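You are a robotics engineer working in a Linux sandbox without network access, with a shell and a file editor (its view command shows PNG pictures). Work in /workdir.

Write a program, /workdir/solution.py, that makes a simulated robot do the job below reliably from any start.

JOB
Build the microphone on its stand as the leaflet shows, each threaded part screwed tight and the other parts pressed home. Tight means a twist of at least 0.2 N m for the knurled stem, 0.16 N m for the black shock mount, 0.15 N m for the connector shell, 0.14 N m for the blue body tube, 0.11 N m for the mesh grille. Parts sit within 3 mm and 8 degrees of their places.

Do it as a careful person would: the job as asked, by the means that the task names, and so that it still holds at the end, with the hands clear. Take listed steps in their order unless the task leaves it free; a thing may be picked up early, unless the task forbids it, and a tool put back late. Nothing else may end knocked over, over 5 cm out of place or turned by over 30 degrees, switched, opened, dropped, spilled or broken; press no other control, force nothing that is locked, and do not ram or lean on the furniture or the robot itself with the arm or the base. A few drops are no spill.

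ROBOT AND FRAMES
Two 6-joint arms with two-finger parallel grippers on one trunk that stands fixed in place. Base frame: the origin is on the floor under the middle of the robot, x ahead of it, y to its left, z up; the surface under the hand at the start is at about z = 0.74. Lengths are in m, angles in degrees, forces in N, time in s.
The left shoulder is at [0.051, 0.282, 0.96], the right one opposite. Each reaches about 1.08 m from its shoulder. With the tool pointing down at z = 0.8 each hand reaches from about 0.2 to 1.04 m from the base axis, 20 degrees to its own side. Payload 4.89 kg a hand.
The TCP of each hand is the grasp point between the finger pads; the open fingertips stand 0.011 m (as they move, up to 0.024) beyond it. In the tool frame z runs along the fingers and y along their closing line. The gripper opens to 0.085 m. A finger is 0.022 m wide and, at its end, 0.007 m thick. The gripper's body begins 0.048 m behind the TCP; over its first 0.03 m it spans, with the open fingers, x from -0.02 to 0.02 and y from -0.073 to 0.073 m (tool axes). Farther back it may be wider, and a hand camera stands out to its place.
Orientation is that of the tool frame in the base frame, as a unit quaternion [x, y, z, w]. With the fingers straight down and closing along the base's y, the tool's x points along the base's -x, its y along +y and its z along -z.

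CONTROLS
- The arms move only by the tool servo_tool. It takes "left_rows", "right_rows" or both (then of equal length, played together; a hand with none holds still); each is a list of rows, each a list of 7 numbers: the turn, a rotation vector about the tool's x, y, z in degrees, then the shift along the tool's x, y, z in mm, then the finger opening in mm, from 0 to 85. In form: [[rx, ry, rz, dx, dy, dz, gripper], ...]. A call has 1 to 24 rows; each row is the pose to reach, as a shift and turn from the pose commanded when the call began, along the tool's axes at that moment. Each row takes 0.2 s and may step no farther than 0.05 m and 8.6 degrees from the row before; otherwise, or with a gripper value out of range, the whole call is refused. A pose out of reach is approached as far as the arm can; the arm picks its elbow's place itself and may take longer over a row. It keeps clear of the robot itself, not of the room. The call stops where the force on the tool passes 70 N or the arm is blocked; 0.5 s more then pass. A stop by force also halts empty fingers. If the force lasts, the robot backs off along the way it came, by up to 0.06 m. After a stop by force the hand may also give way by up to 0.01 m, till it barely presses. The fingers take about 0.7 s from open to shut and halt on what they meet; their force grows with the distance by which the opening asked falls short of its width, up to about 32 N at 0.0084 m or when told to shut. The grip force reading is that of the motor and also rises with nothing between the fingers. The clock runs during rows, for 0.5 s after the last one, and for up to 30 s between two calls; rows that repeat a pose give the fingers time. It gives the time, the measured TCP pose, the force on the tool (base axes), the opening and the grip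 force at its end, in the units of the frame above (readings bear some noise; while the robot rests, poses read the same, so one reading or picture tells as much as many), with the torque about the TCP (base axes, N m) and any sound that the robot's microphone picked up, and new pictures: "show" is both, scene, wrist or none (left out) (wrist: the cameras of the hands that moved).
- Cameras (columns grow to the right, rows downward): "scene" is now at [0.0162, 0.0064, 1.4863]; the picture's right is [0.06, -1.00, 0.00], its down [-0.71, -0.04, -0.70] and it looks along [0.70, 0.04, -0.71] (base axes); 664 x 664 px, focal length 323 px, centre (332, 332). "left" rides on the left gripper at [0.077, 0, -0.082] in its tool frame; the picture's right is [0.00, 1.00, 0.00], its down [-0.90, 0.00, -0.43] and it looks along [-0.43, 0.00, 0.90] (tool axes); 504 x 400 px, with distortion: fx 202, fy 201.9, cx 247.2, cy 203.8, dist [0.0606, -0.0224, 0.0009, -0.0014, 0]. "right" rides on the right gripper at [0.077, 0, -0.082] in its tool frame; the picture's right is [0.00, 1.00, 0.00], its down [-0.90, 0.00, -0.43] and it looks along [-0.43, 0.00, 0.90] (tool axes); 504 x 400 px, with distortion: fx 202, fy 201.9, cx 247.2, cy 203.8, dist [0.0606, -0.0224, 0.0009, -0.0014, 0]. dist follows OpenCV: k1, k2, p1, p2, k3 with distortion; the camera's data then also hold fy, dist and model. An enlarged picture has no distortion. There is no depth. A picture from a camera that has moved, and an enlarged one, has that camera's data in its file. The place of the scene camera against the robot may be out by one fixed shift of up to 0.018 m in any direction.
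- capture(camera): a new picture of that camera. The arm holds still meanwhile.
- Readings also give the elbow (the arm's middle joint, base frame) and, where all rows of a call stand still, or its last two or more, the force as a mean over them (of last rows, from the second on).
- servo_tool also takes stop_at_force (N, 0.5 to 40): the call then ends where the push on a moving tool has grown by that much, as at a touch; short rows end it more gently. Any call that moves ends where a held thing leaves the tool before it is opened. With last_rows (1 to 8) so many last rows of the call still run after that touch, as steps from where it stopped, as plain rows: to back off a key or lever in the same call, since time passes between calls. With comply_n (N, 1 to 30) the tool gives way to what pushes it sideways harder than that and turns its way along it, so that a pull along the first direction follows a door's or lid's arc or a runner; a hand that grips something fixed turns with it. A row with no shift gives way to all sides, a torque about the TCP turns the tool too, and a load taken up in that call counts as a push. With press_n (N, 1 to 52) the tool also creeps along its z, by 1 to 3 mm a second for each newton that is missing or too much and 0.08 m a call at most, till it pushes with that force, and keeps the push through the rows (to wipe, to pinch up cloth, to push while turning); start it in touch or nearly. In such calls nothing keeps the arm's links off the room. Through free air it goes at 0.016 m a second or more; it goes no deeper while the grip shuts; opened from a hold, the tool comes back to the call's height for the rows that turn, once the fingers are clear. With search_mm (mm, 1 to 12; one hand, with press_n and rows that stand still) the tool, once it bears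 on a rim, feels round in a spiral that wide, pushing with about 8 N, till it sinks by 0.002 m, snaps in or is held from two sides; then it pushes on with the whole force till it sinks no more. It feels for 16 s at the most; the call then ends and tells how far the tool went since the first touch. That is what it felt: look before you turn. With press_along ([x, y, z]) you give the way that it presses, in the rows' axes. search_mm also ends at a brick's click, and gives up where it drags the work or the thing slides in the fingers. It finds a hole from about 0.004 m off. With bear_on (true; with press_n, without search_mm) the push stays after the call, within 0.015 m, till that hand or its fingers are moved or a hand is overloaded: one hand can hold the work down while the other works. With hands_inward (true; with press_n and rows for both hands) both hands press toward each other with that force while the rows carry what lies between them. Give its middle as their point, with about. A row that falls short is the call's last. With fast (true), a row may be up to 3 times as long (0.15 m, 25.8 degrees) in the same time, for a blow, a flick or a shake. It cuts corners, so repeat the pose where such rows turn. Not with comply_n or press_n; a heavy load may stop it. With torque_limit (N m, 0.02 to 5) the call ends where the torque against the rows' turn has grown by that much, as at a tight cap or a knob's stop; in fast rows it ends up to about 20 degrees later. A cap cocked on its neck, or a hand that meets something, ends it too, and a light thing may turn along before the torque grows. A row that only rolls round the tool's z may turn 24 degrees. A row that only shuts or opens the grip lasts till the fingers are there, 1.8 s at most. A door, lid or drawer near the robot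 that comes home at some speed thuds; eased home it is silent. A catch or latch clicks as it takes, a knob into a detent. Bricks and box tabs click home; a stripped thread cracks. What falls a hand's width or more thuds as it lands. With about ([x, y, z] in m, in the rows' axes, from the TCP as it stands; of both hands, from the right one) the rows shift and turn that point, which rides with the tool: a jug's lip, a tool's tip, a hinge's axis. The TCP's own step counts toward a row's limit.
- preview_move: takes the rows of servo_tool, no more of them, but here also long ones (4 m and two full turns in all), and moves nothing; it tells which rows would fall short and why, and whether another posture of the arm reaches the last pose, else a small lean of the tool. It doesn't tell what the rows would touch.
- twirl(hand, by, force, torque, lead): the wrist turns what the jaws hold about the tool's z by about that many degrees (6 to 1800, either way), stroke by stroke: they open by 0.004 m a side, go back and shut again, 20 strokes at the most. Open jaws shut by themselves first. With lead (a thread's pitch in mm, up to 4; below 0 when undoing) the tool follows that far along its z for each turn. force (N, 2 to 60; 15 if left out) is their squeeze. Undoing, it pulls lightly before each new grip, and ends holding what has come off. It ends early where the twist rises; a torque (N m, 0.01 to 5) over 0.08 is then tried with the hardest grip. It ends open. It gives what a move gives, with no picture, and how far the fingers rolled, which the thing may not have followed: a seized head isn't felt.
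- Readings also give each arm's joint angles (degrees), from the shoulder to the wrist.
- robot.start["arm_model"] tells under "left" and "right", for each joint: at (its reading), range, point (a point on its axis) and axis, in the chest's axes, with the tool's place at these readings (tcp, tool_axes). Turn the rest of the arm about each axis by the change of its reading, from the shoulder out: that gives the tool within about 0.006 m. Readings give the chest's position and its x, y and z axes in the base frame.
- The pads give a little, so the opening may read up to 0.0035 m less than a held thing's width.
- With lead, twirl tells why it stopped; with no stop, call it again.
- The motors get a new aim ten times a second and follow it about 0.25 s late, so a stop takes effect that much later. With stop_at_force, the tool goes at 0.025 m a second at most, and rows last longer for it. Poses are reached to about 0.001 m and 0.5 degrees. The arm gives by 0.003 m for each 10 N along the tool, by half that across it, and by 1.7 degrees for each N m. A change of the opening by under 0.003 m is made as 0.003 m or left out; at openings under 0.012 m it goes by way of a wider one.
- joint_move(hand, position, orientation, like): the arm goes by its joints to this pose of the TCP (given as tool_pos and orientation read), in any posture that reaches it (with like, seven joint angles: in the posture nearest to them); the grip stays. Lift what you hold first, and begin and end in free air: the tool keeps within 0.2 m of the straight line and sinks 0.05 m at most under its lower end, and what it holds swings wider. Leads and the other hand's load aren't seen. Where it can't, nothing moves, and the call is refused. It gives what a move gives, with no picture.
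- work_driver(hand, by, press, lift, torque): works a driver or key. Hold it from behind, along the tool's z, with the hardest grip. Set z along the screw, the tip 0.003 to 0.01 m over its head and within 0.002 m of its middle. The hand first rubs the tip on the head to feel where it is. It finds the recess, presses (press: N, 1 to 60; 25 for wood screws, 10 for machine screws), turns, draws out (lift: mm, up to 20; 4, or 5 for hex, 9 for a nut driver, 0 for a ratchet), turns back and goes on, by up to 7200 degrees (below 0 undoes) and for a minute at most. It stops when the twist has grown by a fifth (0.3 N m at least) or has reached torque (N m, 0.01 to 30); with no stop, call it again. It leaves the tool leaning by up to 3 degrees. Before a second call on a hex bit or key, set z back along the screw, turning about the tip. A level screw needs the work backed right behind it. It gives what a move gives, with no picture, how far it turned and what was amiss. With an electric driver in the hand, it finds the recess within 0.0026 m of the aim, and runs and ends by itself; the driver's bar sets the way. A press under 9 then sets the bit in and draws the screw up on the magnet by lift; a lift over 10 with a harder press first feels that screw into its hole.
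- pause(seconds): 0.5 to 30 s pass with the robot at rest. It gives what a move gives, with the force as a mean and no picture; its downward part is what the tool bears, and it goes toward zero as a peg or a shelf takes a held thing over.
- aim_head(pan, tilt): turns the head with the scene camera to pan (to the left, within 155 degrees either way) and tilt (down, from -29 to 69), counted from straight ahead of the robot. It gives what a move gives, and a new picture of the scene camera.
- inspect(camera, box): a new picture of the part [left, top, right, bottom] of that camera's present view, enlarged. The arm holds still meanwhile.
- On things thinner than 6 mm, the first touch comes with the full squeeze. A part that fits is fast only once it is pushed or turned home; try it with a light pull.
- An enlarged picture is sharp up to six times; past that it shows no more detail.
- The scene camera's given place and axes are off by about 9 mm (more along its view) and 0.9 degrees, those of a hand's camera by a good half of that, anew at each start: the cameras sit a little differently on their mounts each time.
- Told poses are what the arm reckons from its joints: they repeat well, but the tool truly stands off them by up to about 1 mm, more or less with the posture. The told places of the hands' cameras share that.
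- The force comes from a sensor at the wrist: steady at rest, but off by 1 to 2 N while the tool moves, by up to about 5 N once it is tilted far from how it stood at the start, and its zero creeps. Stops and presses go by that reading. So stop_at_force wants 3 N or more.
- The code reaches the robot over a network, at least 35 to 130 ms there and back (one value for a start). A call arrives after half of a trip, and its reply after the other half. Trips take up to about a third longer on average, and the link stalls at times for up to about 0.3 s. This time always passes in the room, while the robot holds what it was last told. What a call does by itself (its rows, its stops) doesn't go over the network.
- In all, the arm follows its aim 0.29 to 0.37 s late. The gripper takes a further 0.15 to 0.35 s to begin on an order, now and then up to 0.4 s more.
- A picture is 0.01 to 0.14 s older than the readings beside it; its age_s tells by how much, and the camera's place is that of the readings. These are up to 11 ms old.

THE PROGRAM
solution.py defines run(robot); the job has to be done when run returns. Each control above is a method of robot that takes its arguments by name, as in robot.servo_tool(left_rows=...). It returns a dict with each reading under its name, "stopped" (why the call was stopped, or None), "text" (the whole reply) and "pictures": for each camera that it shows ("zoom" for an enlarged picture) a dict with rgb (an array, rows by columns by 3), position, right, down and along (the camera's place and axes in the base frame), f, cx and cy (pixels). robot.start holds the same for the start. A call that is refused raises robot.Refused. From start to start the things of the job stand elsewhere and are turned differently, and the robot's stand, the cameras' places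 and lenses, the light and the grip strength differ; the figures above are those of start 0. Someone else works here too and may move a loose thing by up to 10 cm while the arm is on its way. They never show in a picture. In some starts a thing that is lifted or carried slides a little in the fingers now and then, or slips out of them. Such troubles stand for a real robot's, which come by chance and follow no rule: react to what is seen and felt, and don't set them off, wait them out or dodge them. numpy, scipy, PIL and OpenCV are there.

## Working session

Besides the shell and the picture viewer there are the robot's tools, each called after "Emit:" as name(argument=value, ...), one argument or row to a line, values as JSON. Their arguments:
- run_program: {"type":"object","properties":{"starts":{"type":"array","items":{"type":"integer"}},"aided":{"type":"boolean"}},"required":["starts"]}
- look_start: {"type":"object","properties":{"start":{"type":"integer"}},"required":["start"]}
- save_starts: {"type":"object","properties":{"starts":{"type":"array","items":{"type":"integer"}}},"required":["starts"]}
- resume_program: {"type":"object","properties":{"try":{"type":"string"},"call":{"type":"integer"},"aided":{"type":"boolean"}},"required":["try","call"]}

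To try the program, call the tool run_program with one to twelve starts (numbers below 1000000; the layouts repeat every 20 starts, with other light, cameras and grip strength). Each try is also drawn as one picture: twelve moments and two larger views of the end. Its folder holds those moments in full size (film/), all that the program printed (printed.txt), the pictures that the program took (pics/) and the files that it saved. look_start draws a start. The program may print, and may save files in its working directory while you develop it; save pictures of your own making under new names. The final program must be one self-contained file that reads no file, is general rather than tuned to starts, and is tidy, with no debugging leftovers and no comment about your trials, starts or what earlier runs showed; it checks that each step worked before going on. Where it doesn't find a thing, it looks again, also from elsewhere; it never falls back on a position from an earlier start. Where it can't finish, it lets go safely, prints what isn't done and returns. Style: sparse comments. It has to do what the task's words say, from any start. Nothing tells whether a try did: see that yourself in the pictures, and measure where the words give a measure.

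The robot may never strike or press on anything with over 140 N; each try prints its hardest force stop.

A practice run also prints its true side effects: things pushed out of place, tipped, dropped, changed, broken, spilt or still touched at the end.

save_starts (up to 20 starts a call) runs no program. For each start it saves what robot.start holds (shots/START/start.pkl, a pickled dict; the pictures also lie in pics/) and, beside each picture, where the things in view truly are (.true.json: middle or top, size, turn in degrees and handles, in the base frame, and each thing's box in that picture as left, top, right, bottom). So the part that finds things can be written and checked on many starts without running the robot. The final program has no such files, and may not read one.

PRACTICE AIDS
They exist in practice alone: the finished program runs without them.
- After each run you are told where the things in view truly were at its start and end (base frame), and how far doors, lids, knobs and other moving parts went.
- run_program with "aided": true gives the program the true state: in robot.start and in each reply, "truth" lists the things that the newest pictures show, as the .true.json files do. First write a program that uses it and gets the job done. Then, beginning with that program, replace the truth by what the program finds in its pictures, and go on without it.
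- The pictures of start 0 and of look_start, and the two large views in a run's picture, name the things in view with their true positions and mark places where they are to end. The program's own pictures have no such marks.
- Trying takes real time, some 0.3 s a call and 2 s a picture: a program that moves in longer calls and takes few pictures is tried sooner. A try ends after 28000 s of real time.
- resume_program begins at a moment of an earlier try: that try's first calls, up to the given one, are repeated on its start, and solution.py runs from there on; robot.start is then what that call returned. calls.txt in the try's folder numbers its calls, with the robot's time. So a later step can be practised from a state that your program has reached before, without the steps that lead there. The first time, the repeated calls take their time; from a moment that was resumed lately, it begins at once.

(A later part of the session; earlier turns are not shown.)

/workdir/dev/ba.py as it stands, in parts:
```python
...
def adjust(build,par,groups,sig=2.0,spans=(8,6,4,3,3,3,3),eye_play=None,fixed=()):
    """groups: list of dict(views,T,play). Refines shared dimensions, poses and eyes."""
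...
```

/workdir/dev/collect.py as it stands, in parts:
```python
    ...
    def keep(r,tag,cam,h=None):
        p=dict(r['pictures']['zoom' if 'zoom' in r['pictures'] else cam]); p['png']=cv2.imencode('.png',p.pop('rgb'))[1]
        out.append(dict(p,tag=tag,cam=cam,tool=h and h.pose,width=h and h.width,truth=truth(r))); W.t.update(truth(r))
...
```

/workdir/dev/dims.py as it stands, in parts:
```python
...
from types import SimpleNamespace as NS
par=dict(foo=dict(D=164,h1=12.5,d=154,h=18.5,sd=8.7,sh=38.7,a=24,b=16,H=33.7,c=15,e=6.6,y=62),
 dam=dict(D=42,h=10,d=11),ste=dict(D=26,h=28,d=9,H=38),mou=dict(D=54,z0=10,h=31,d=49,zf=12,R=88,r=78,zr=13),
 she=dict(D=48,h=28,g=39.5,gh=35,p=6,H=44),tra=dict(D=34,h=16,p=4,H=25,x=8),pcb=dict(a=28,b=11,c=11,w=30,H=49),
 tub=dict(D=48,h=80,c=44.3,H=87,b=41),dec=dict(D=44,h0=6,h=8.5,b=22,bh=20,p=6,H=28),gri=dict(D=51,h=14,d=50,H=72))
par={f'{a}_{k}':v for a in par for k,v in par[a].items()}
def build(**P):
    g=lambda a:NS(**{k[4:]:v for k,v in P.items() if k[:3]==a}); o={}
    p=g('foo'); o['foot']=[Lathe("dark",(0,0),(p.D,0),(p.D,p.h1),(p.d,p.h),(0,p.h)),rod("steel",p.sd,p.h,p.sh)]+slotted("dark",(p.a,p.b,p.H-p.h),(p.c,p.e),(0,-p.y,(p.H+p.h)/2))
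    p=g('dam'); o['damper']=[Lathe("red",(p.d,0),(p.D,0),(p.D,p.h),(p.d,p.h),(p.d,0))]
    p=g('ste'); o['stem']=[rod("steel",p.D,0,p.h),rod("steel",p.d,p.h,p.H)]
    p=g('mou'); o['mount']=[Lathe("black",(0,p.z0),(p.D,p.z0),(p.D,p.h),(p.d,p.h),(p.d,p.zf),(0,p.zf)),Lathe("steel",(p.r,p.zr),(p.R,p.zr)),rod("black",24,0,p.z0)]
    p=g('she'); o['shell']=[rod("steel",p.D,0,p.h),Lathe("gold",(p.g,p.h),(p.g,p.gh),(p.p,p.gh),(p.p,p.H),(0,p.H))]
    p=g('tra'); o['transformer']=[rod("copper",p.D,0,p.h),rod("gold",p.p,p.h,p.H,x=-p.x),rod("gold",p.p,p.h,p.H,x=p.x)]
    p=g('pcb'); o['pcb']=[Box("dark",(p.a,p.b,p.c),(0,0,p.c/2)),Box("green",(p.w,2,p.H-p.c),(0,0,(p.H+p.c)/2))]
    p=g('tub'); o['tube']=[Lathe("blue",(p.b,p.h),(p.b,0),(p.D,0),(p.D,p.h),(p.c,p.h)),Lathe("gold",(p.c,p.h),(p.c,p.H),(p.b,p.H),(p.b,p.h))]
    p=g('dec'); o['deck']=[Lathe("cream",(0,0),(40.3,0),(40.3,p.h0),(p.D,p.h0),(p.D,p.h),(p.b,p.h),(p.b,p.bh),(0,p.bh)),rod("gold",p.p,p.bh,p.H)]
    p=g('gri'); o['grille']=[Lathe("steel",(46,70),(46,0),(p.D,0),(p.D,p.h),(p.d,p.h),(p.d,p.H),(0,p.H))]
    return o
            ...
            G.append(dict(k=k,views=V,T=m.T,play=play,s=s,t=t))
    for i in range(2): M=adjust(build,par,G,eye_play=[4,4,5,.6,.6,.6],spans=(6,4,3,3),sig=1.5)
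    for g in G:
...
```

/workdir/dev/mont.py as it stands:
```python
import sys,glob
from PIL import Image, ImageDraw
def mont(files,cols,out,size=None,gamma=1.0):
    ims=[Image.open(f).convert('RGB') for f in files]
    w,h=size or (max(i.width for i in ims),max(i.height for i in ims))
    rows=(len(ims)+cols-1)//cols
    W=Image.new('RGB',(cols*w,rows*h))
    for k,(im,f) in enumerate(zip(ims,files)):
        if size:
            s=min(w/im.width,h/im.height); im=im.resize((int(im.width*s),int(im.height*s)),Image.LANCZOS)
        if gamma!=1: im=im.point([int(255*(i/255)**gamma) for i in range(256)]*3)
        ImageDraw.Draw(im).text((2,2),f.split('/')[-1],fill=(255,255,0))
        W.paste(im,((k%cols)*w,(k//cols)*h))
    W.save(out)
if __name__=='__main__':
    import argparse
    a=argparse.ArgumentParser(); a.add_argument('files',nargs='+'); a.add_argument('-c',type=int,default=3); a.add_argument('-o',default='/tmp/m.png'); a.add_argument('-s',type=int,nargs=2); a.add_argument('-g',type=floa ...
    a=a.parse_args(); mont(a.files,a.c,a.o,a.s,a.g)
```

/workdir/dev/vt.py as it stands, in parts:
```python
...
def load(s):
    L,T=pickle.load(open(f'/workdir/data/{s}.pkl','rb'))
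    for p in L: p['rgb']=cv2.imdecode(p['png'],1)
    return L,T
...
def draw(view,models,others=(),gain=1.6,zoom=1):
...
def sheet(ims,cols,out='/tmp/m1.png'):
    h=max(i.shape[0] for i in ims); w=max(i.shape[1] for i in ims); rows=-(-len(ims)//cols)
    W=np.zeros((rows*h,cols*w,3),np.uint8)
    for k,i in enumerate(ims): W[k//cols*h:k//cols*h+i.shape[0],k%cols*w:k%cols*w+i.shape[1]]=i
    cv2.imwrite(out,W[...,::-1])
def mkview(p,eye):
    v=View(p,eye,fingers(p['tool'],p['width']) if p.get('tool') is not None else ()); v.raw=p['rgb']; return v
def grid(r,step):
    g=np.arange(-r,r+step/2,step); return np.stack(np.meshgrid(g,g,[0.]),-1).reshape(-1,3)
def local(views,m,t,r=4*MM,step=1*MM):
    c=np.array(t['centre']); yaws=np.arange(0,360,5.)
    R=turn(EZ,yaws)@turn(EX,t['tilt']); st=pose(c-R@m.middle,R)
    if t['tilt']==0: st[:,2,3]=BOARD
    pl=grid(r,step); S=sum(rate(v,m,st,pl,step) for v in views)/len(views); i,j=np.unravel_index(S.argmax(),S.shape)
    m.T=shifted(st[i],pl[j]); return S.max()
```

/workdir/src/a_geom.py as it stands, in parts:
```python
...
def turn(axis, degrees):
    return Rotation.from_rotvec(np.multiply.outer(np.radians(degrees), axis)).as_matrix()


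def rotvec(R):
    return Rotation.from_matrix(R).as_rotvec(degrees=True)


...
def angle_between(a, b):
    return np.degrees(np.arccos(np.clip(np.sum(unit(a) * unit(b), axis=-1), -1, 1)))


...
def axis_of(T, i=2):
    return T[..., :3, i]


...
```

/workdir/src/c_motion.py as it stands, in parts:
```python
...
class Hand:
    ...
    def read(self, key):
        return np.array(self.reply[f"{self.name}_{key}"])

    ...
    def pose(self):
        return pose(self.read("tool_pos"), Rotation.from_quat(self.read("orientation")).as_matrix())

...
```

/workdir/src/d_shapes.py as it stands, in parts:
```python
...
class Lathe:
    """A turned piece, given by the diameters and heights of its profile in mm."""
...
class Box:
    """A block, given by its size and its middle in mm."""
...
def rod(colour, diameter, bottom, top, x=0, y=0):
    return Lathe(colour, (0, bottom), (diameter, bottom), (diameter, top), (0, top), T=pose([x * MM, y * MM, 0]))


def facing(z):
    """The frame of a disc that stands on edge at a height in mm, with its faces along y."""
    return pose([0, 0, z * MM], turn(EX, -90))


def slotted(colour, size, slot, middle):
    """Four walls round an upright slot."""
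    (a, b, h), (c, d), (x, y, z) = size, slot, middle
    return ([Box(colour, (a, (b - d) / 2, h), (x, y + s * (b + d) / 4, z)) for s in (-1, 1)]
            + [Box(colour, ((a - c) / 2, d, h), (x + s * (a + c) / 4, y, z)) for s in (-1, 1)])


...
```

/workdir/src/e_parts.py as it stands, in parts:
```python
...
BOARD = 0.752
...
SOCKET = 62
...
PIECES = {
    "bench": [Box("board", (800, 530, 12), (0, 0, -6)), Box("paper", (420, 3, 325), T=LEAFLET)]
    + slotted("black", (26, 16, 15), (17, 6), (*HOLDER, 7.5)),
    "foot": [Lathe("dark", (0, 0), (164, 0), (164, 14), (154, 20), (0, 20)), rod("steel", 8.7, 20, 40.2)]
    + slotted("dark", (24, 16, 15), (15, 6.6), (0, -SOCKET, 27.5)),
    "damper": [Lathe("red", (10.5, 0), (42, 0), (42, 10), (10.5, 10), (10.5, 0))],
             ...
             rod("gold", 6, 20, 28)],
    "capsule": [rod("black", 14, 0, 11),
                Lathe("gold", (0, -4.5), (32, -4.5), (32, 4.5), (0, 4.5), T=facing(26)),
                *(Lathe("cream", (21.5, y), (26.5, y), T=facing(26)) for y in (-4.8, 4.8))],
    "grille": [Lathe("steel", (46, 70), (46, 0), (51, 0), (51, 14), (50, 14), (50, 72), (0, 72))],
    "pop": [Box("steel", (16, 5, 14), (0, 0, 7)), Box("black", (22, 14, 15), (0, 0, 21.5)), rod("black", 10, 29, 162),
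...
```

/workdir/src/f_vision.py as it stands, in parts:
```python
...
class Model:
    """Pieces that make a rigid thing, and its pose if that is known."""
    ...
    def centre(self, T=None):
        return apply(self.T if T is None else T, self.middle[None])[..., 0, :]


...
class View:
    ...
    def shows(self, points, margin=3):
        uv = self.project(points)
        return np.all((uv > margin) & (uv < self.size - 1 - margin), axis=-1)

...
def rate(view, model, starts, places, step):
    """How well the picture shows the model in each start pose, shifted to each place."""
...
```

View /tmp/m1.png

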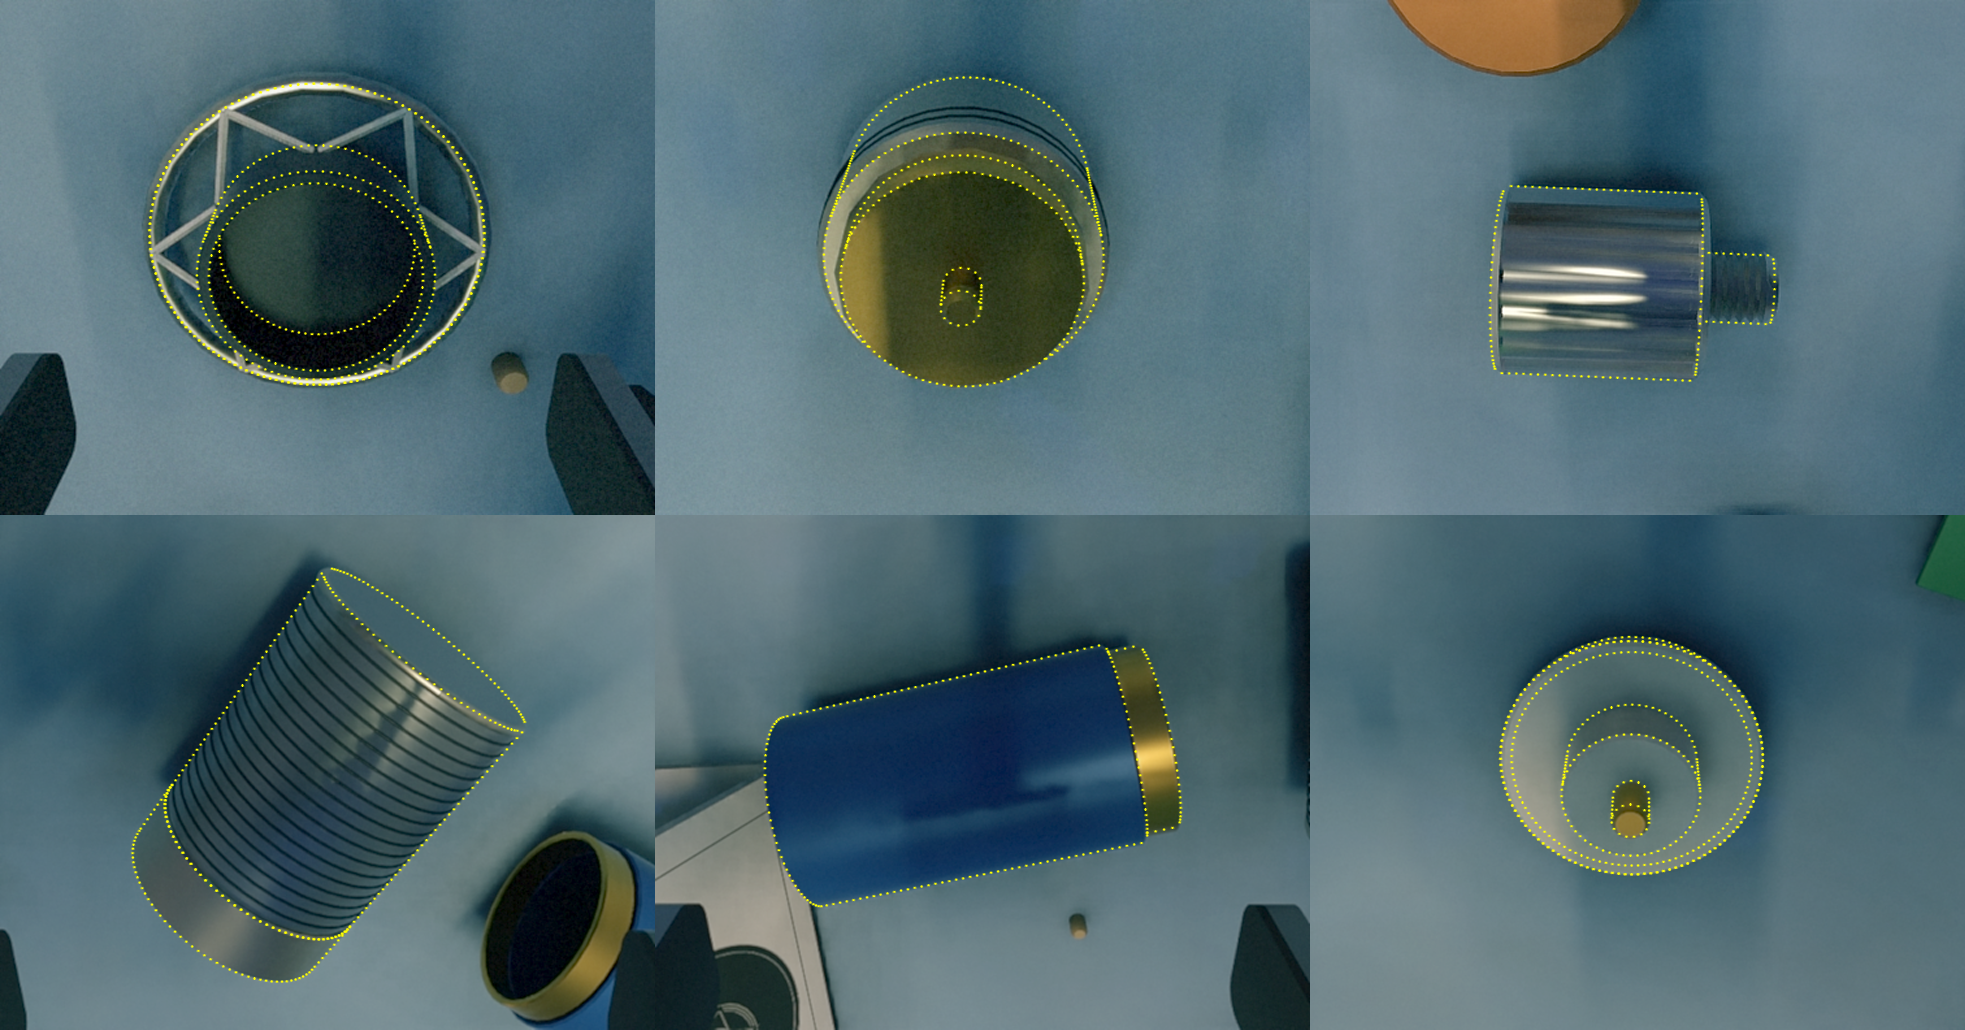

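```bash
cd /workdir; ls runs/006_start18/pics | grep png | tr '\n' ' '; echo; ls runs/003_start0/pics | grep png | tr '\n' ' '; echo; for r in 020 021 024 025 035 036; do ls runs/$r*/pics | grep zoom.*png | tr '\n' ' '; echo; done; python3 dev/mont.py /tmp/d102/{17,18,19,20}* -c 2 -g 0.6 -s 1008 800 -o /tmp/m2.png
```

```text
000_left.png 000_right.png 000_scene.png 004_scene.png 009_zoom.png 012_zoom.png 016_zoom.png 021_zoom.png 025_zoom.png 028_zoom.png 032_zoom.png 036_zoom.png 039_zoom.png 046_zoom.png 049_zoom.png 053_zoom.png 061_zoom.png 069_zoom.png 073_zoom.png 078_zoom.png 083_zoom.png 091_zoom.png 096_zoom.png 101_zoom.png 105_zoom.png 110_zoom.png 116_zoom.png 119_zoom.png 125_zoom.png 133_zoom.png 137_zoom.png 142_zoom.png 145_zoom.png 148_zoom.png 154_left.png 
000_left.png 000_right.png 000_scene.png 003_left.png 003_scene.png 004_zoom.png 005_zoom.png 006_zoom.png 007_zoom.png 008_zoom.png 009_zoom.png 010_zoom.png 011_zoom.png 012_zoom.png 013_zoom.png 014_zoom.png 015_zoom.png 016_zoom.png 017_zoom.png 018_zoom.png 023_zoom.png 027_zoom.png 032_zoom.png 037_zoom.png 042_zoom.png 046_zoom.png 051_zoom.png 
365_zoom.png 368_zoom.png 369_zoom.png 372_zoom.png 
374_zoom.png 380_zoom.png 381_zoom.png 390_zoom.png 391_zoom.png 404_zoom.png 405_zoom.png 
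459_zoom.png 460_zoom.png 464_zoom.png 467_zoom.png 473_zoom.png 
494_zoom.png 495_zoom.png 499_zoom.png 514_zoom.png 
769_zoom.png 772_zoom.png 776_zoom.png 
778_zoom.png 782_zoom.png 785_zoom.png 796_zoom.png 804_zoom.png 
```

View /tmp/m2.png

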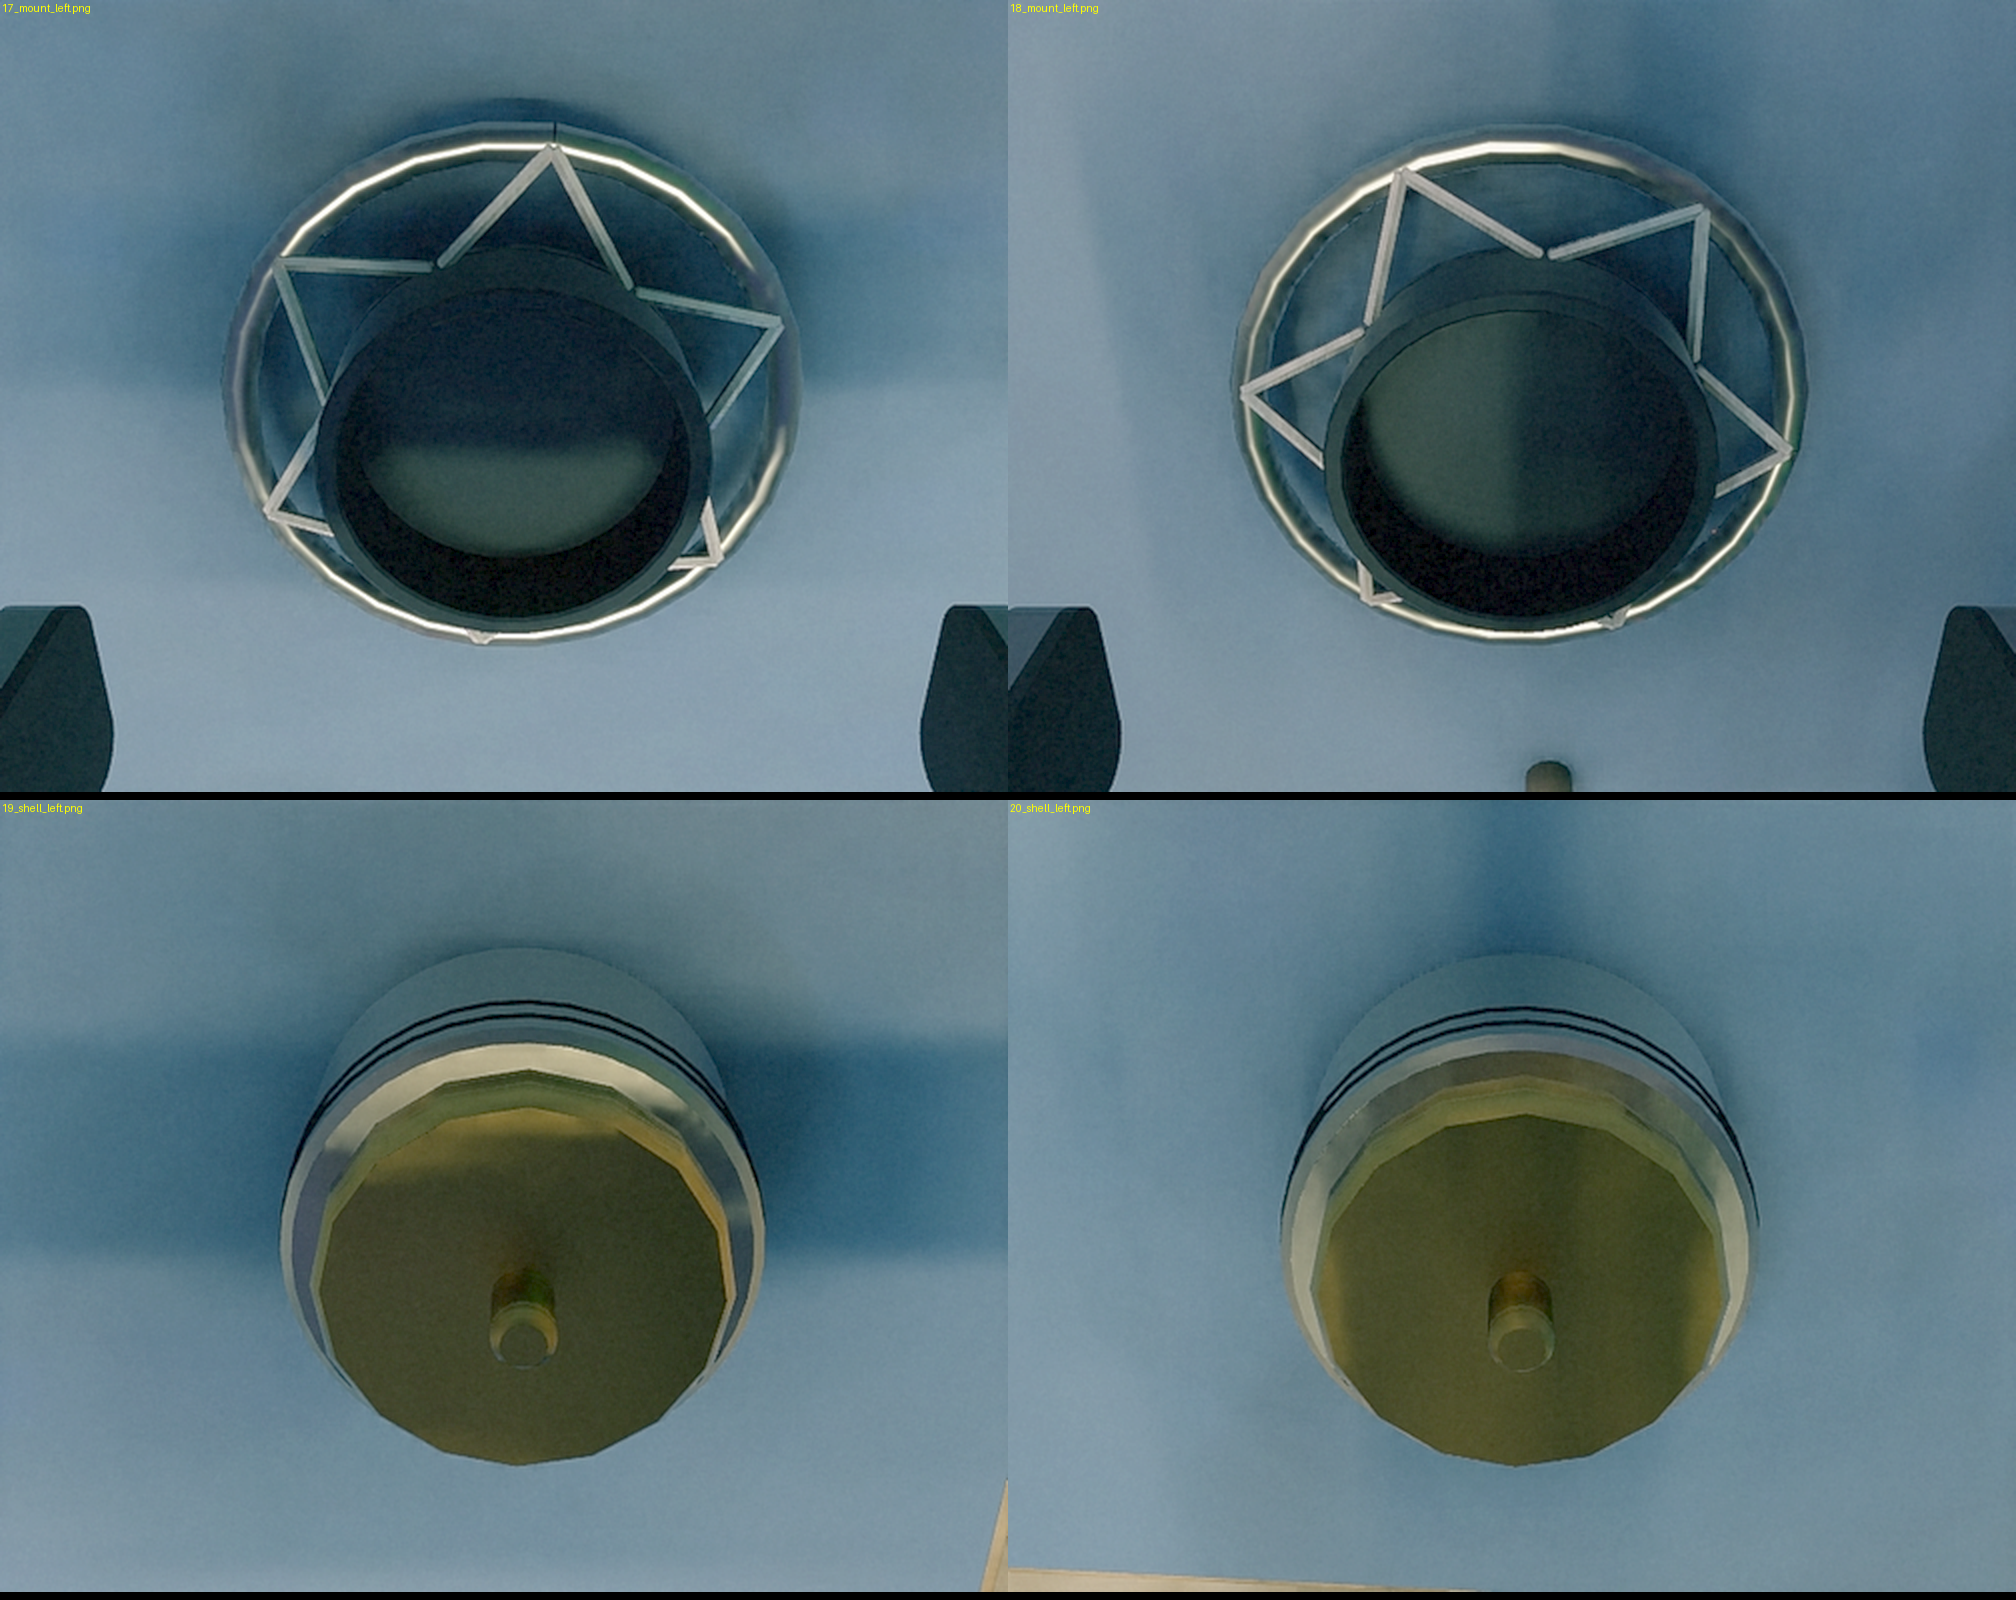

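```bash
cd /workdir; python3 - <<'E'
s=open('dev/dims.py').read()
s=s.replace("she=dict(D=48,h=28,g=39.5,gh=35,p=6,H=44)","she=dict(D=48,h1=27,d=46,h=28,g0=40,g=38.2,gh=35,p=6,H=43)")
s=s.replace('''[rod("steel",p.D,0,p.h),Lathe("gold",(p.g,p.h),''','''[Lathe("steel",(0,0),(p.D,0),(p.D,p.h1),(p.d,p.h),(0,p.h)),Lathe("gold",(p.g0,p.h),''')
s=s.replace("R=88,r=78,zr=13","R=90.5,r=79,zr=12.5").replace("D=54,z0=10,h=31,d=49,zf=12","D=54.8,z0=12,h=30.4,d=49.3,zf=14.4")
s=s.replace("h0=6,h=8.5,b=22,bh=20,p=6,H=28","h=7.5,b=22,bh=18.5,p=6,H=27").replace("(40.3,p.h0),(p.D,p.h0)","(40.3,6),(p.D,6)")
s=s.replace("h1=12.5,d=154,h=18.5,sd=8.7,sh=38.7,a=24,b=16,H=33.7","h1=14,d=154,h=20,sd=8.7,sh=40.2,a=24,b=16,H=35.3")
s=s.replace("spans=(6,4,3,3),sig=1.5","spans=(4,3,3),sig=1,fixed=('mou_R','mou_r','foo_h')")
s=s.replace("    ims=[]\n","    pickle.dump({(g['s'],g['k']):g['T'] for g in G},open('/workdir/data/poses.pkl','wb')); ims=[]\n")
open('dev/dims.py','w').write(s)
E
cd dev; time python3 dims.py | head -40
```

```text
match 0.692
   foo D=164.14(0.06) h1=13.86(0.07) d=154.20(0.06) sd=8.71(0.07) sh=40.05(0.18) a=23.91(0.07) b=15.90(0.06) H=35.18(0.09) c=15.09(0.14) e=6.57(0.06) y=62.03(0.04)
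   dam D=42.06(0.04) h=8.96(0.10) d=11.19(0.07)
   ste D=25.90(0.06) h=28.08(0.06) d=9.48(0.12) H=38.03(0.08)
   mou D=55.12(0.06) z0=12.00(0.30) h=29.77(0.15) d=49.51(0.08) zf=13.82(0.20) zr=10.06(0.15)
   she D=48.20(0.04) h1=23.98(0.13) d=45.64(0.04) h=27.05(0.12) g0=40.23(0.06) g=38.21(0.04) gh=34.14(0.12) p=6.01(0.07) H=41.96(0.18)
   tra D=33.94(0.03) h=14.96(0.10) p=3.93(0.04) H=25.51(0.15) x=8.04(0.03)
   pcb a=27.87(0.15) b=11.25(0.30) c=10.14(0.10) w=30.04(0.10) H=49.00(0.10)
   tub D=47.65(0.10) h=78.99(0.14) c=43.71(0.25) H=86.77(0.13) b=40.92(0.42)
   dec D=44.04(0.04) h=6.63(0.09) b=21.97(0.04) bh=17.80(0.10) p=5.71(0.07) H=25.29(0.18)
   gri D=50.42(0.10) h=13.47(0.06) d=50.25(0.07) H=71.43(0.08)
match 0.684
   foo D=164.11(0.06) h1=13.85(0.07) d=154.16(0.06) sd=8.71(0.07) sh=40.02(0.18) a=23.90(0.07) b=15.89(0.06) H=35.16(0.09) c=15.09(0.14) e=6.57(0.06) y=62.02(0.04)
   dam D=42.05(0.04) h=9.02(0.10) d=11.20(0.07)
   ste D=25.91(0.06) h=28.07(0.06) d=9.57(0.12) H=38.04(0.08)
   mou D=55.11(0.06) z0=12.17(0.31) h=29.75(0.15) d=49.52(0.07) zf=13.73(0.20) zr=9.83(0.15)
   she D=47.97(0.04) h1=23.44(0.13) d=45.65(0.04) h=27.06(0.12) g0=40.23(0.06) g=38.23(0.04) gh=34.14(0.12) p=6.01(0.07) H=41.88(0.18)
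   tra D=33.94(0.03) h=14.88(0.10) p=3.93(0.05) H=25.46(0.16) x=8.04(0.03)
   pcb a=27.89(0.16) b=11.48(0.31) c=9.80(0.09) w=30.04(0.10) H=49.04(0.10)
   tub D=47.68(0.10) h=78.91(0.14) c=43.62(0.25) H=86.77(0.13) b=40.99(0.43)
   dec D=44.10(0.04) h=6.04(0.06) b=21.96(0.04) bh=17.24(0.08) p=5.71(0.07) H=24.71(0.17)
   gri D=50.37(0.10) h=13.46(0.06) d=50.21(0.07) H=71.37(0.08)
100 foot [ 0.192 -0.418  0.374] 0.36361934056849954 [ 2.053 -1.113  2.768] [-0.488  0.313 -0.438]
100 foot [ 0.331 -0.22  -0.396] -0.4062734164279602 [ 0.78  -2.351 -4.238] [ 0.075 -0.598 -0.131]
100 damper [-0.066 -0.213 -0.8  ] -0.3120850447564383
100 stem [ 0.677 -0.53  -1.313] 11.976288628120502
100 mount [ 0.001 -0.501 -0.011] 0.1160650883090808
100 shell [-0.109 -0.131 -0.938] 0.12156279826402994
100 transformer [ 0.068 -0.453  0.782] 0.049374227172882534
100 pcb [ 0.623 -0.121 -2.037] 3.723415434868871
100 deck [-0.1   -0.322 -0.725] 0.9202932966499988
102 foot [ 0.625 -0.817  0.155] 0.14525521064068236 [-0.425 -1.758 13.137] [ 0.664 -0.142  0.074]
102 foot [ 0.477 -0.226 -0.668] -0.6779659523143966 [-1.2   -9.52   1.711] [-0.432 -0.244 -0.258]
102 damper [ 1.172 -0.42  -0.838] -0.3498716478316233
102 stem [ 1.009 -0.214 -1.328] 11.77616092175926
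102 mount [ 0.513  0.154 -0.369] -0.24238085372785267
102 shell [ 0.337  0.121 -0.884] 0.17534365060734025
102 transformer [ 0.85  -0.281  1.308] 0.5760151408857883
102 deck [ 1.151  0.078 -0.992] 0.6527253555314028
102 grille [0.01  0.401 0.104] 26.22386915556907
real	0m21.143s
user	0m24.595s
sys	0m1.771s
```

```bash
cd /workdir; python3 - <<'E'
s=open('dev/dims.py').read()
s=s.replace("h1=14,d=154,h=20,sd=8.7,sh=40.2,a=24,b=16,H=35.3","h1=15,d=154,h=21,sd=8.7,sh=41,a=24,b=16,H=36.2").replace("zr=12.5","zr=11").replace("'foo_h')","'foo_h','she_h1','she_D','dec_h')").replace("h=7.5,b=22,bh=18.5,p=6,H=27","h=8,b=22,bh=19.5,p=6,H=27")
open('dev/dims.py','w').write(s)
E
cd dev; time python3 dims.py | tail -37
```

```text
match 0.686
   foo D=164.13(0.05) h1=14.86(0.07) d=154.20(0.05) sd=8.71(0.07) sh=41.02(0.18) a=23.90(0.07) b=15.90(0.06) H=36.16(0.09) c=15.09(0.14) e=6.57(0.06) y=62.04(0.04)
   dam D=42.06(0.04) h=9.10(0.09) d=11.21(0.07)
   ste D=25.92(0.06) h=28.07(0.06) d=9.58(0.12) H=38.05(0.08)
   mou D=55.12(0.06) z0=12.69(0.30) h=30.34(0.15) d=49.54(0.07) zf=14.34(0.19) zr=10.20(0.15)
   she d=45.65(0.04) h=28.21(0.09) g0=40.24(0.06) g=38.22(0.04) gh=35.29(0.08) p=6.01(0.07) H=43.02(0.16)
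   tra D=33.93(0.03) h=15.08(0.10) p=4.03(0.04) H=23.26(0.13) x=8.06(0.03)
   pcb a=27.90(0.16) b=11.64(0.31) c=9.77(0.09) w=30.06(0.10) H=49.03(0.10)
   tub D=47.69(0.10) h=78.91(0.14) c=43.70(0.25) H=86.77(0.13) b=41.02(0.43)
   dec D=43.97(0.04) b=21.94(0.04) bh=19.04(0.08) p=5.72(0.07) H=26.49(0.17)
   gri D=50.38(0.10) h=13.46(0.06) d=50.22(0.07) H=71.38(0.08)
100 foot [ 0.188 -0.423  0.453] -0.05827087639520556 [ 2.044 -0.876  2.197] [-0.489  0.315 -0.435]
100 foot [ 0.325 -0.211  0.322] -0.18921767618096386 [ 0.877 -1.814 -5.404] [ 0.075 -0.615 -0.14 ]
100 damper [-0.057 -0.209 -0.272] 0.17536315877875186
100 stem [ 0.686 -0.529 -0.763] 12.527620271571172
100 mount [ 0.005 -0.518  0.309] 0.1386826209948122
100 shell [-0.056 -0.125 -0.94 ] -0.4521388022559192
100 transformer [ 0.085 -0.43   0.025] 0.39668677817239484
100 pcb [ 0.6   -0.078 -0.854] 4.8675472658563645
100 deck [-0.14  -0.271 -0.35 ] 0.405752365805645
102 foot [ 0.622 -0.823  0.228] -0.28322062477748045 [-0.416 -1.531 12.571] [ 0.661 -0.143  0.075]
102 foot [ 0.469 -0.216  0.056] -0.4552962007886574 [-1.263 -8.932  0.541] [-0.421 -0.232 -0.257]
102 damper [ 1.172 -0.411 -0.321] 0.12671520326135166
102 stem [ 1.006 -0.208 -0.783] 12.322589494065728
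102 mount [ 0.518  0.152 -0.077] -0.24766069027948312
102 shell [ 0.333  0.178 -0.871] -0.3829193301783107
102 transformer [ 0.852 -0.274  0.582] 0.9537766301677131
102 deck [ 1.178  0.051 -0.639] 0.11741914213680982
102 grille [0.032 0.384 1.344] 27.46524867299538
107 foot [0.026 0.174 0.28 ] -0.231527497615569 [3.062 1.511 0.685] [ 0.119  0.051 -0.066]
107 foot [-0.159  0.255  0.162] -0.35009182145395723 [ 2.492 -0.912  1.098] [-0.135 -0.347  0.088]
107 mount [-0.13  -0.53   0.266] 0.09581577232242733
107 shell [ 0.117 -0.436 -0.889] -0.40069700009726095
107 transformer [-0.257 -0.448  0.132] 0.5041553828480927
107 tube [-0.111 -0.506 -0.505] 23.679222503796392
107 deck [-0.097  0.538 -0.558] 0.19863773313277822
107 grille [-0.141 -0.151  1.166] 26.352083537082628
real	0m21.011s
user	0m24.414s
sys	0m1.725s
```

```bash
cd /workdir; python3 - <<'E'
s=open('src/e_parts.py').read()
a=s.index('    "foot":'); b=s.index('    "capsule":')
s=s[:a]+'''    "foot": [Lathe("dark", (0, 0), (164, 0), (164, 15), (154, 21), (0, 21)), rod("steel", 8.7, 21, 41)]
    + slotted("dark", (24, 16, 15.2), (15, 6.6), (0, -SOCKET, 28.6)),
    "damper": [Lathe("red", (11.2, 0), (42, 0), (42, 9.2), (11.2, 9.2), (11.2, 0))],
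    "stem": [rod("steel", 26, 0, 28), rod("steel", 9.5, 28, 38)],
    "mount": [Lathe("black", (0, 12), (55, 12), (55, 30.4), (49.5, 30.4), (49.5, 14.4), (0, 14.4)),
              Lathe("steel", (79, 10.5), (90.5, 10.5)), rod("black", 24, 0, 12)],
    "shell": [Lathe("steel", (0, 0), (48, 0), (48, 26.7), (45.7, 27.9), (0, 27.9)),
              Lathe("gold", (40.2, 27.9), (38.2, 35), (6, 35), (6, 42.8), (0, 42.8))],
    "transformer": [rod("copper", 34, 0, 15.4), rod("gold", 4, 15.4, 24.5, x=-8), rod("gold", 4, 15.4, 24.5, x=8)],
    "pcb": [Box("dark", (28, 11, 10), (0, 0, 5)), Box("green", (30, 2, 39), (0, 0, 29.5))],
    "tube": [Lathe("blue", (41, 79), (41, 0), (47.8, 0), (47.8, 79), (43.7, 79)),
             Lathe("gold", (43.7, 79), (43.7, 86.8), (41, 86.8), (41, 79))],
    "deck": [Lathe("cream", (0, 0), (40.3, 0), (40.3, 6), (44, 6), (44, 8.2), (22, 8.2), (22, 19.2), (0, 19.2)),
             rod("gold", 5.8, 19.2, 27)],
'''+s[b:]
s=s.replace('(51, 0), (51, 14), (50, 14), (50, 72), (0, 72)','(50.5, 0), (50.5, 13.6), (50.2, 71.5), (0, 71.5)')
open('src/e_parts.py','w').write(s)
E
cat > /tmp/t4.py <<'E'
import sys; sys.path.insert(0,'/workdir/dev')
from ba import *
from types import SimpleNamespace as NS
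P=pickle.load(open('/workdir/data/poses.pkl','rb'))
par=dict(ben=dict(a=800,b=530,w=420,h=325,y=162,z=133,t=36,ha=24,hb=16,hh=15,hx=300,hy=-190),pop=dict(D=88,w=12,c=204,rod=10,a=22,b=14,z0=14,z1=29),cap=dict(d=14,D=32,w=9,c=26,r1=21.5,r2=26.5))
par={f'{a}_{k}':v for a in par for k,v in par[a].items()}
def build(**Q):
    g=lambda a:NS(**{k[4:]:v for k,v in Q.items() if k[:3]==a}); o=dict(PIECES)
    p=g('ben'); o['bench']=[Box("board",(p.a,p.b,12),(0,0,-6)),Box("paper",(p.w,3,p.h),T=pose([0,p.y*MM,p.z*MM],turn(EX,-p.t)))]+[Box("black",(p.ha,p.hb,p.hh),(p.hx,p.hy,p.hh/2))]
    p=g('pop'); o['pop']=[Box("black",(p.a,p.b,p.z1-p.z0),(0,0,(p.z0+p.z1)/2)),rod("black",p.rod,p.z1,162),Lathe("black",(76,-p.w/2),(p.D,-p.w/2),(p.D,p.w/2),(76,p.w/2),(76,-p.w/2),T=facing(p.c)),Lathe("black",(0,0),(76,0),T=facing(p.c))]
    p=g('cap'); o['capsule']=[rod("black",p.d,0,11),Lathe("gold",(0,-p.w/2),(p.D,-p.w/2),(p.D,p.w/2),(0,p.w/2),T=facing(p.c)),*(Lathe("cream",(p.r1,y),(p.r2,y),T=facing(p.c)) for y in (-p.w/2-.3,p.w/2+.3))]
    return o
G=[];B=build(**par); keep={}
for s in (100,102,107):
    L,T=load(s); eye=Eye('scene'); V=[mkview(p,eye) for p in L if p['tag']=='tile']; keep[s]=V
    foot=Model(PIECES['foot'],P[s,'foot']); v=[v for v in V if v.shows(foot.centre(),150)][0]
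    pl=grid(.04,.002); S=rate(v,foot,foot.T[None],pl,.002); d=pl[S.argmax()]; eye.fix=pose(-d@rot(v.T))
    fit([v],foot,[.1]*6,eye_play=[9,9,12,.9,.9,.9]); print(s,d,pos(eye.fix))
    gs=[dict(k=k,views=[v for v in V if v.shows(pos(X),20)],T=X,play=[.3,.3,.3,.2,.2,.5]) for (s2,k),X in P.items() if s2==s and not (k=='deck' and s==100)]
    adjust(lambda:B,{},gs,eye_play=[9,9,12,.9,.9,.9],spans=(16,10,6,4,3)); print(pos(eye.fix)/MM,rotvec(rot(eye.fix)))
    b=T['board']; gs.append(dict(k='bench',views=V,T=pose([*b['centre'][:2],BOARD],turn(EZ,b['yaw'])),play=[.5,.5,.2,.05,.05,.5],s=s))
    t=T['pop']; gs.append(dict(k='pop',views=[v for v in V if v.shows(np.array(t['centre']))],T=pose([*t['centre'][:2],.754],turn(EZ,t['yaw'])),play=[.5,.5,.3,.3,.3,1],s=s))
    t=T['capsule']; m=Model(B['capsule']); vs=[v for v in V if v.shows(np.array(t['centre']),20)]; print(local(vs,m,t),t); gs.append(dict(k='capsule',views=vs,T=m.T,play=[1,1,.5,1,1,3],s=s))
    G+=gs
for i in range(2): M=adjust(build,par,G,eye_play=[3,3,3,.3,.3,.3],spans=(10,6,4,3),sig=3)
for g in G:
    if 's' in g: print(g['s'],g['k'],pos(g['T']),rotvec(rot(g['T'])),angle_between(axis_of(g['T']),EZ))
pickle.dump({s:V[0].eye.fix for s,V in keep.items()},open('/workdir/data/scene_eyes.pkl','wb')); pickle.dump({(g['s'],g['k']):g['T'] for g in G if 's' in g},open('/workdir/data/poses2.pkl','wb'))
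ms=[]
for g in G:
    if g['views'] and g['views'][0].eye is keep[102][0].eye: ms.append(Model(build(**par)[g['k']],g['T']))
sheet([draw(v,ms) for v in keep[102]],3)
E
time python3 /tmp/t4.py
```

```text
100 [-0.002  0.022  0.   ] [ 0.02   0.004 -0.008]
match 0.704
[15.113  8.434 -5.056] [ 0.544  0.407 -0.071]
0.6682527 {'name': 'gold microphone capsule', 'centre': [0.47, -0.3, 0.758], 'size': [0.032, 0.014, 0.042], 'yaw': 160.0, 'tilt': 95, 'foot_top_z': [0.749, 0.767]}
102 [0.018 0.008 0.   ] [ 0.011  0.005 -0.004]
match 0.668
[12.651  8.031 -1.883] [-0.356 -0.219 -0.432]
-0.13415802 {'name': 'gold microphone capsule', 'centre': [0.575, -0.356, 0.758], 'size': [0.032, 0.014, 0.042], 'yaw': -1.0, 'tilt': 95, 'foot_top_z': [0.749, 0.767]}
107 [ 0.002 -0.006  0.   ] [-0.011 -0.     0.007]
match 0.665
[-13.654   6.424   9.366] [ 0.227  0.699 -0.753]
0.37505734 {'name': 'gold microphone capsule', 'centre': [0.397, -0.407, 0.758], 'size': [0.032, 0.014, 0.042], 'yaw': -51.0, 'tilt': 95, 'foot_top_z': [0.749, 0.767]}
match 0.673
   ben a=794.32(0.28) b=530.06(0.36) w=421.58(0.53) h=323.39(2.68) y=162.95(1.38) z=136.34(1.42) t=36.58(0.48) ha=24.27(0.71) hb=14.08(0.76) hh=14.53(1.05) hx=300.07(0.46) hy=-189.39(0.55)
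   pop D=87.35(0.13) w=11.22(0.13) c=204.30(0.44) rod=9.31(0.10) a=21.03(0.33) b=12.24(0.41) z0=13.96(0.87) z1=27.65(0.60)
   cap d=14.44(0.64) D=26.59(0.33) w=13.77(0.48) c=26.06(0.27) r1=26.47(0.37) r2=26.57(0.37)
match 0.676
   ben a=794.67(0.28) b=529.60(0.36) w=421.60(0.52) h=323.40(2.68) y=155.61(1.73) z=141.96(1.63) t=32.59(0.71) ha=24.34(0.71) hb=13.94(0.76) hh=14.42(1.06) hx=300.29(0.46) hy=-189.10(0.56)
   pop D=87.40(0.13) w=11.23(0.13) c=204.63(0.44) rod=9.31(0.10) a=21.03(0.34) b=12.20(0.41) z0=13.78(0.87) z1=27.51(0.60)
   cap d=14.57(0.62) D=26.51(0.32) w=14.73(0.50) c=26.04(0.27) r1=26.63(0.36) r2=26.64(0.36)
100 bench [0.716 0.034 0.752] [ -0.025  -0.05  -91.225] 0.050424393979928414
100 pop [ 0.522 -0.262  0.754] [  0.102  -0.304 -91.249] 0.2877865396179826
100 capsule [ 0.459 -0.32   0.759] [ 25.335 118.242 108.809] 94.59511066180053
102 bench [0.637 0.009 0.752] [ -0.013   0.001 -93.908] 0.011826406495531417
102 pop [ 0.428 -0.278  0.754] [  0.074  -0.296 -94.072] 0.27158878421068683
102 capsule [ 0.582 -0.372  0.759] [  37.936 -112.29  -101.37 ] 96.02694929943154
107 bench [ 0.527 -0.068  0.752] [ -0.017   0.04  -86.712] 0.039888728331300465
107 pop [ 0.356 -0.379  0.754] [  0.133  -0.271 -86.785] 0.27330310840734884
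107 capsule [ 0.411 -0.39   0.759] [ 89.38  -37.107 -34.503] 94.7572304008675
real	0m37.892s
user	0m40.099s
sys	0m1.021s
```

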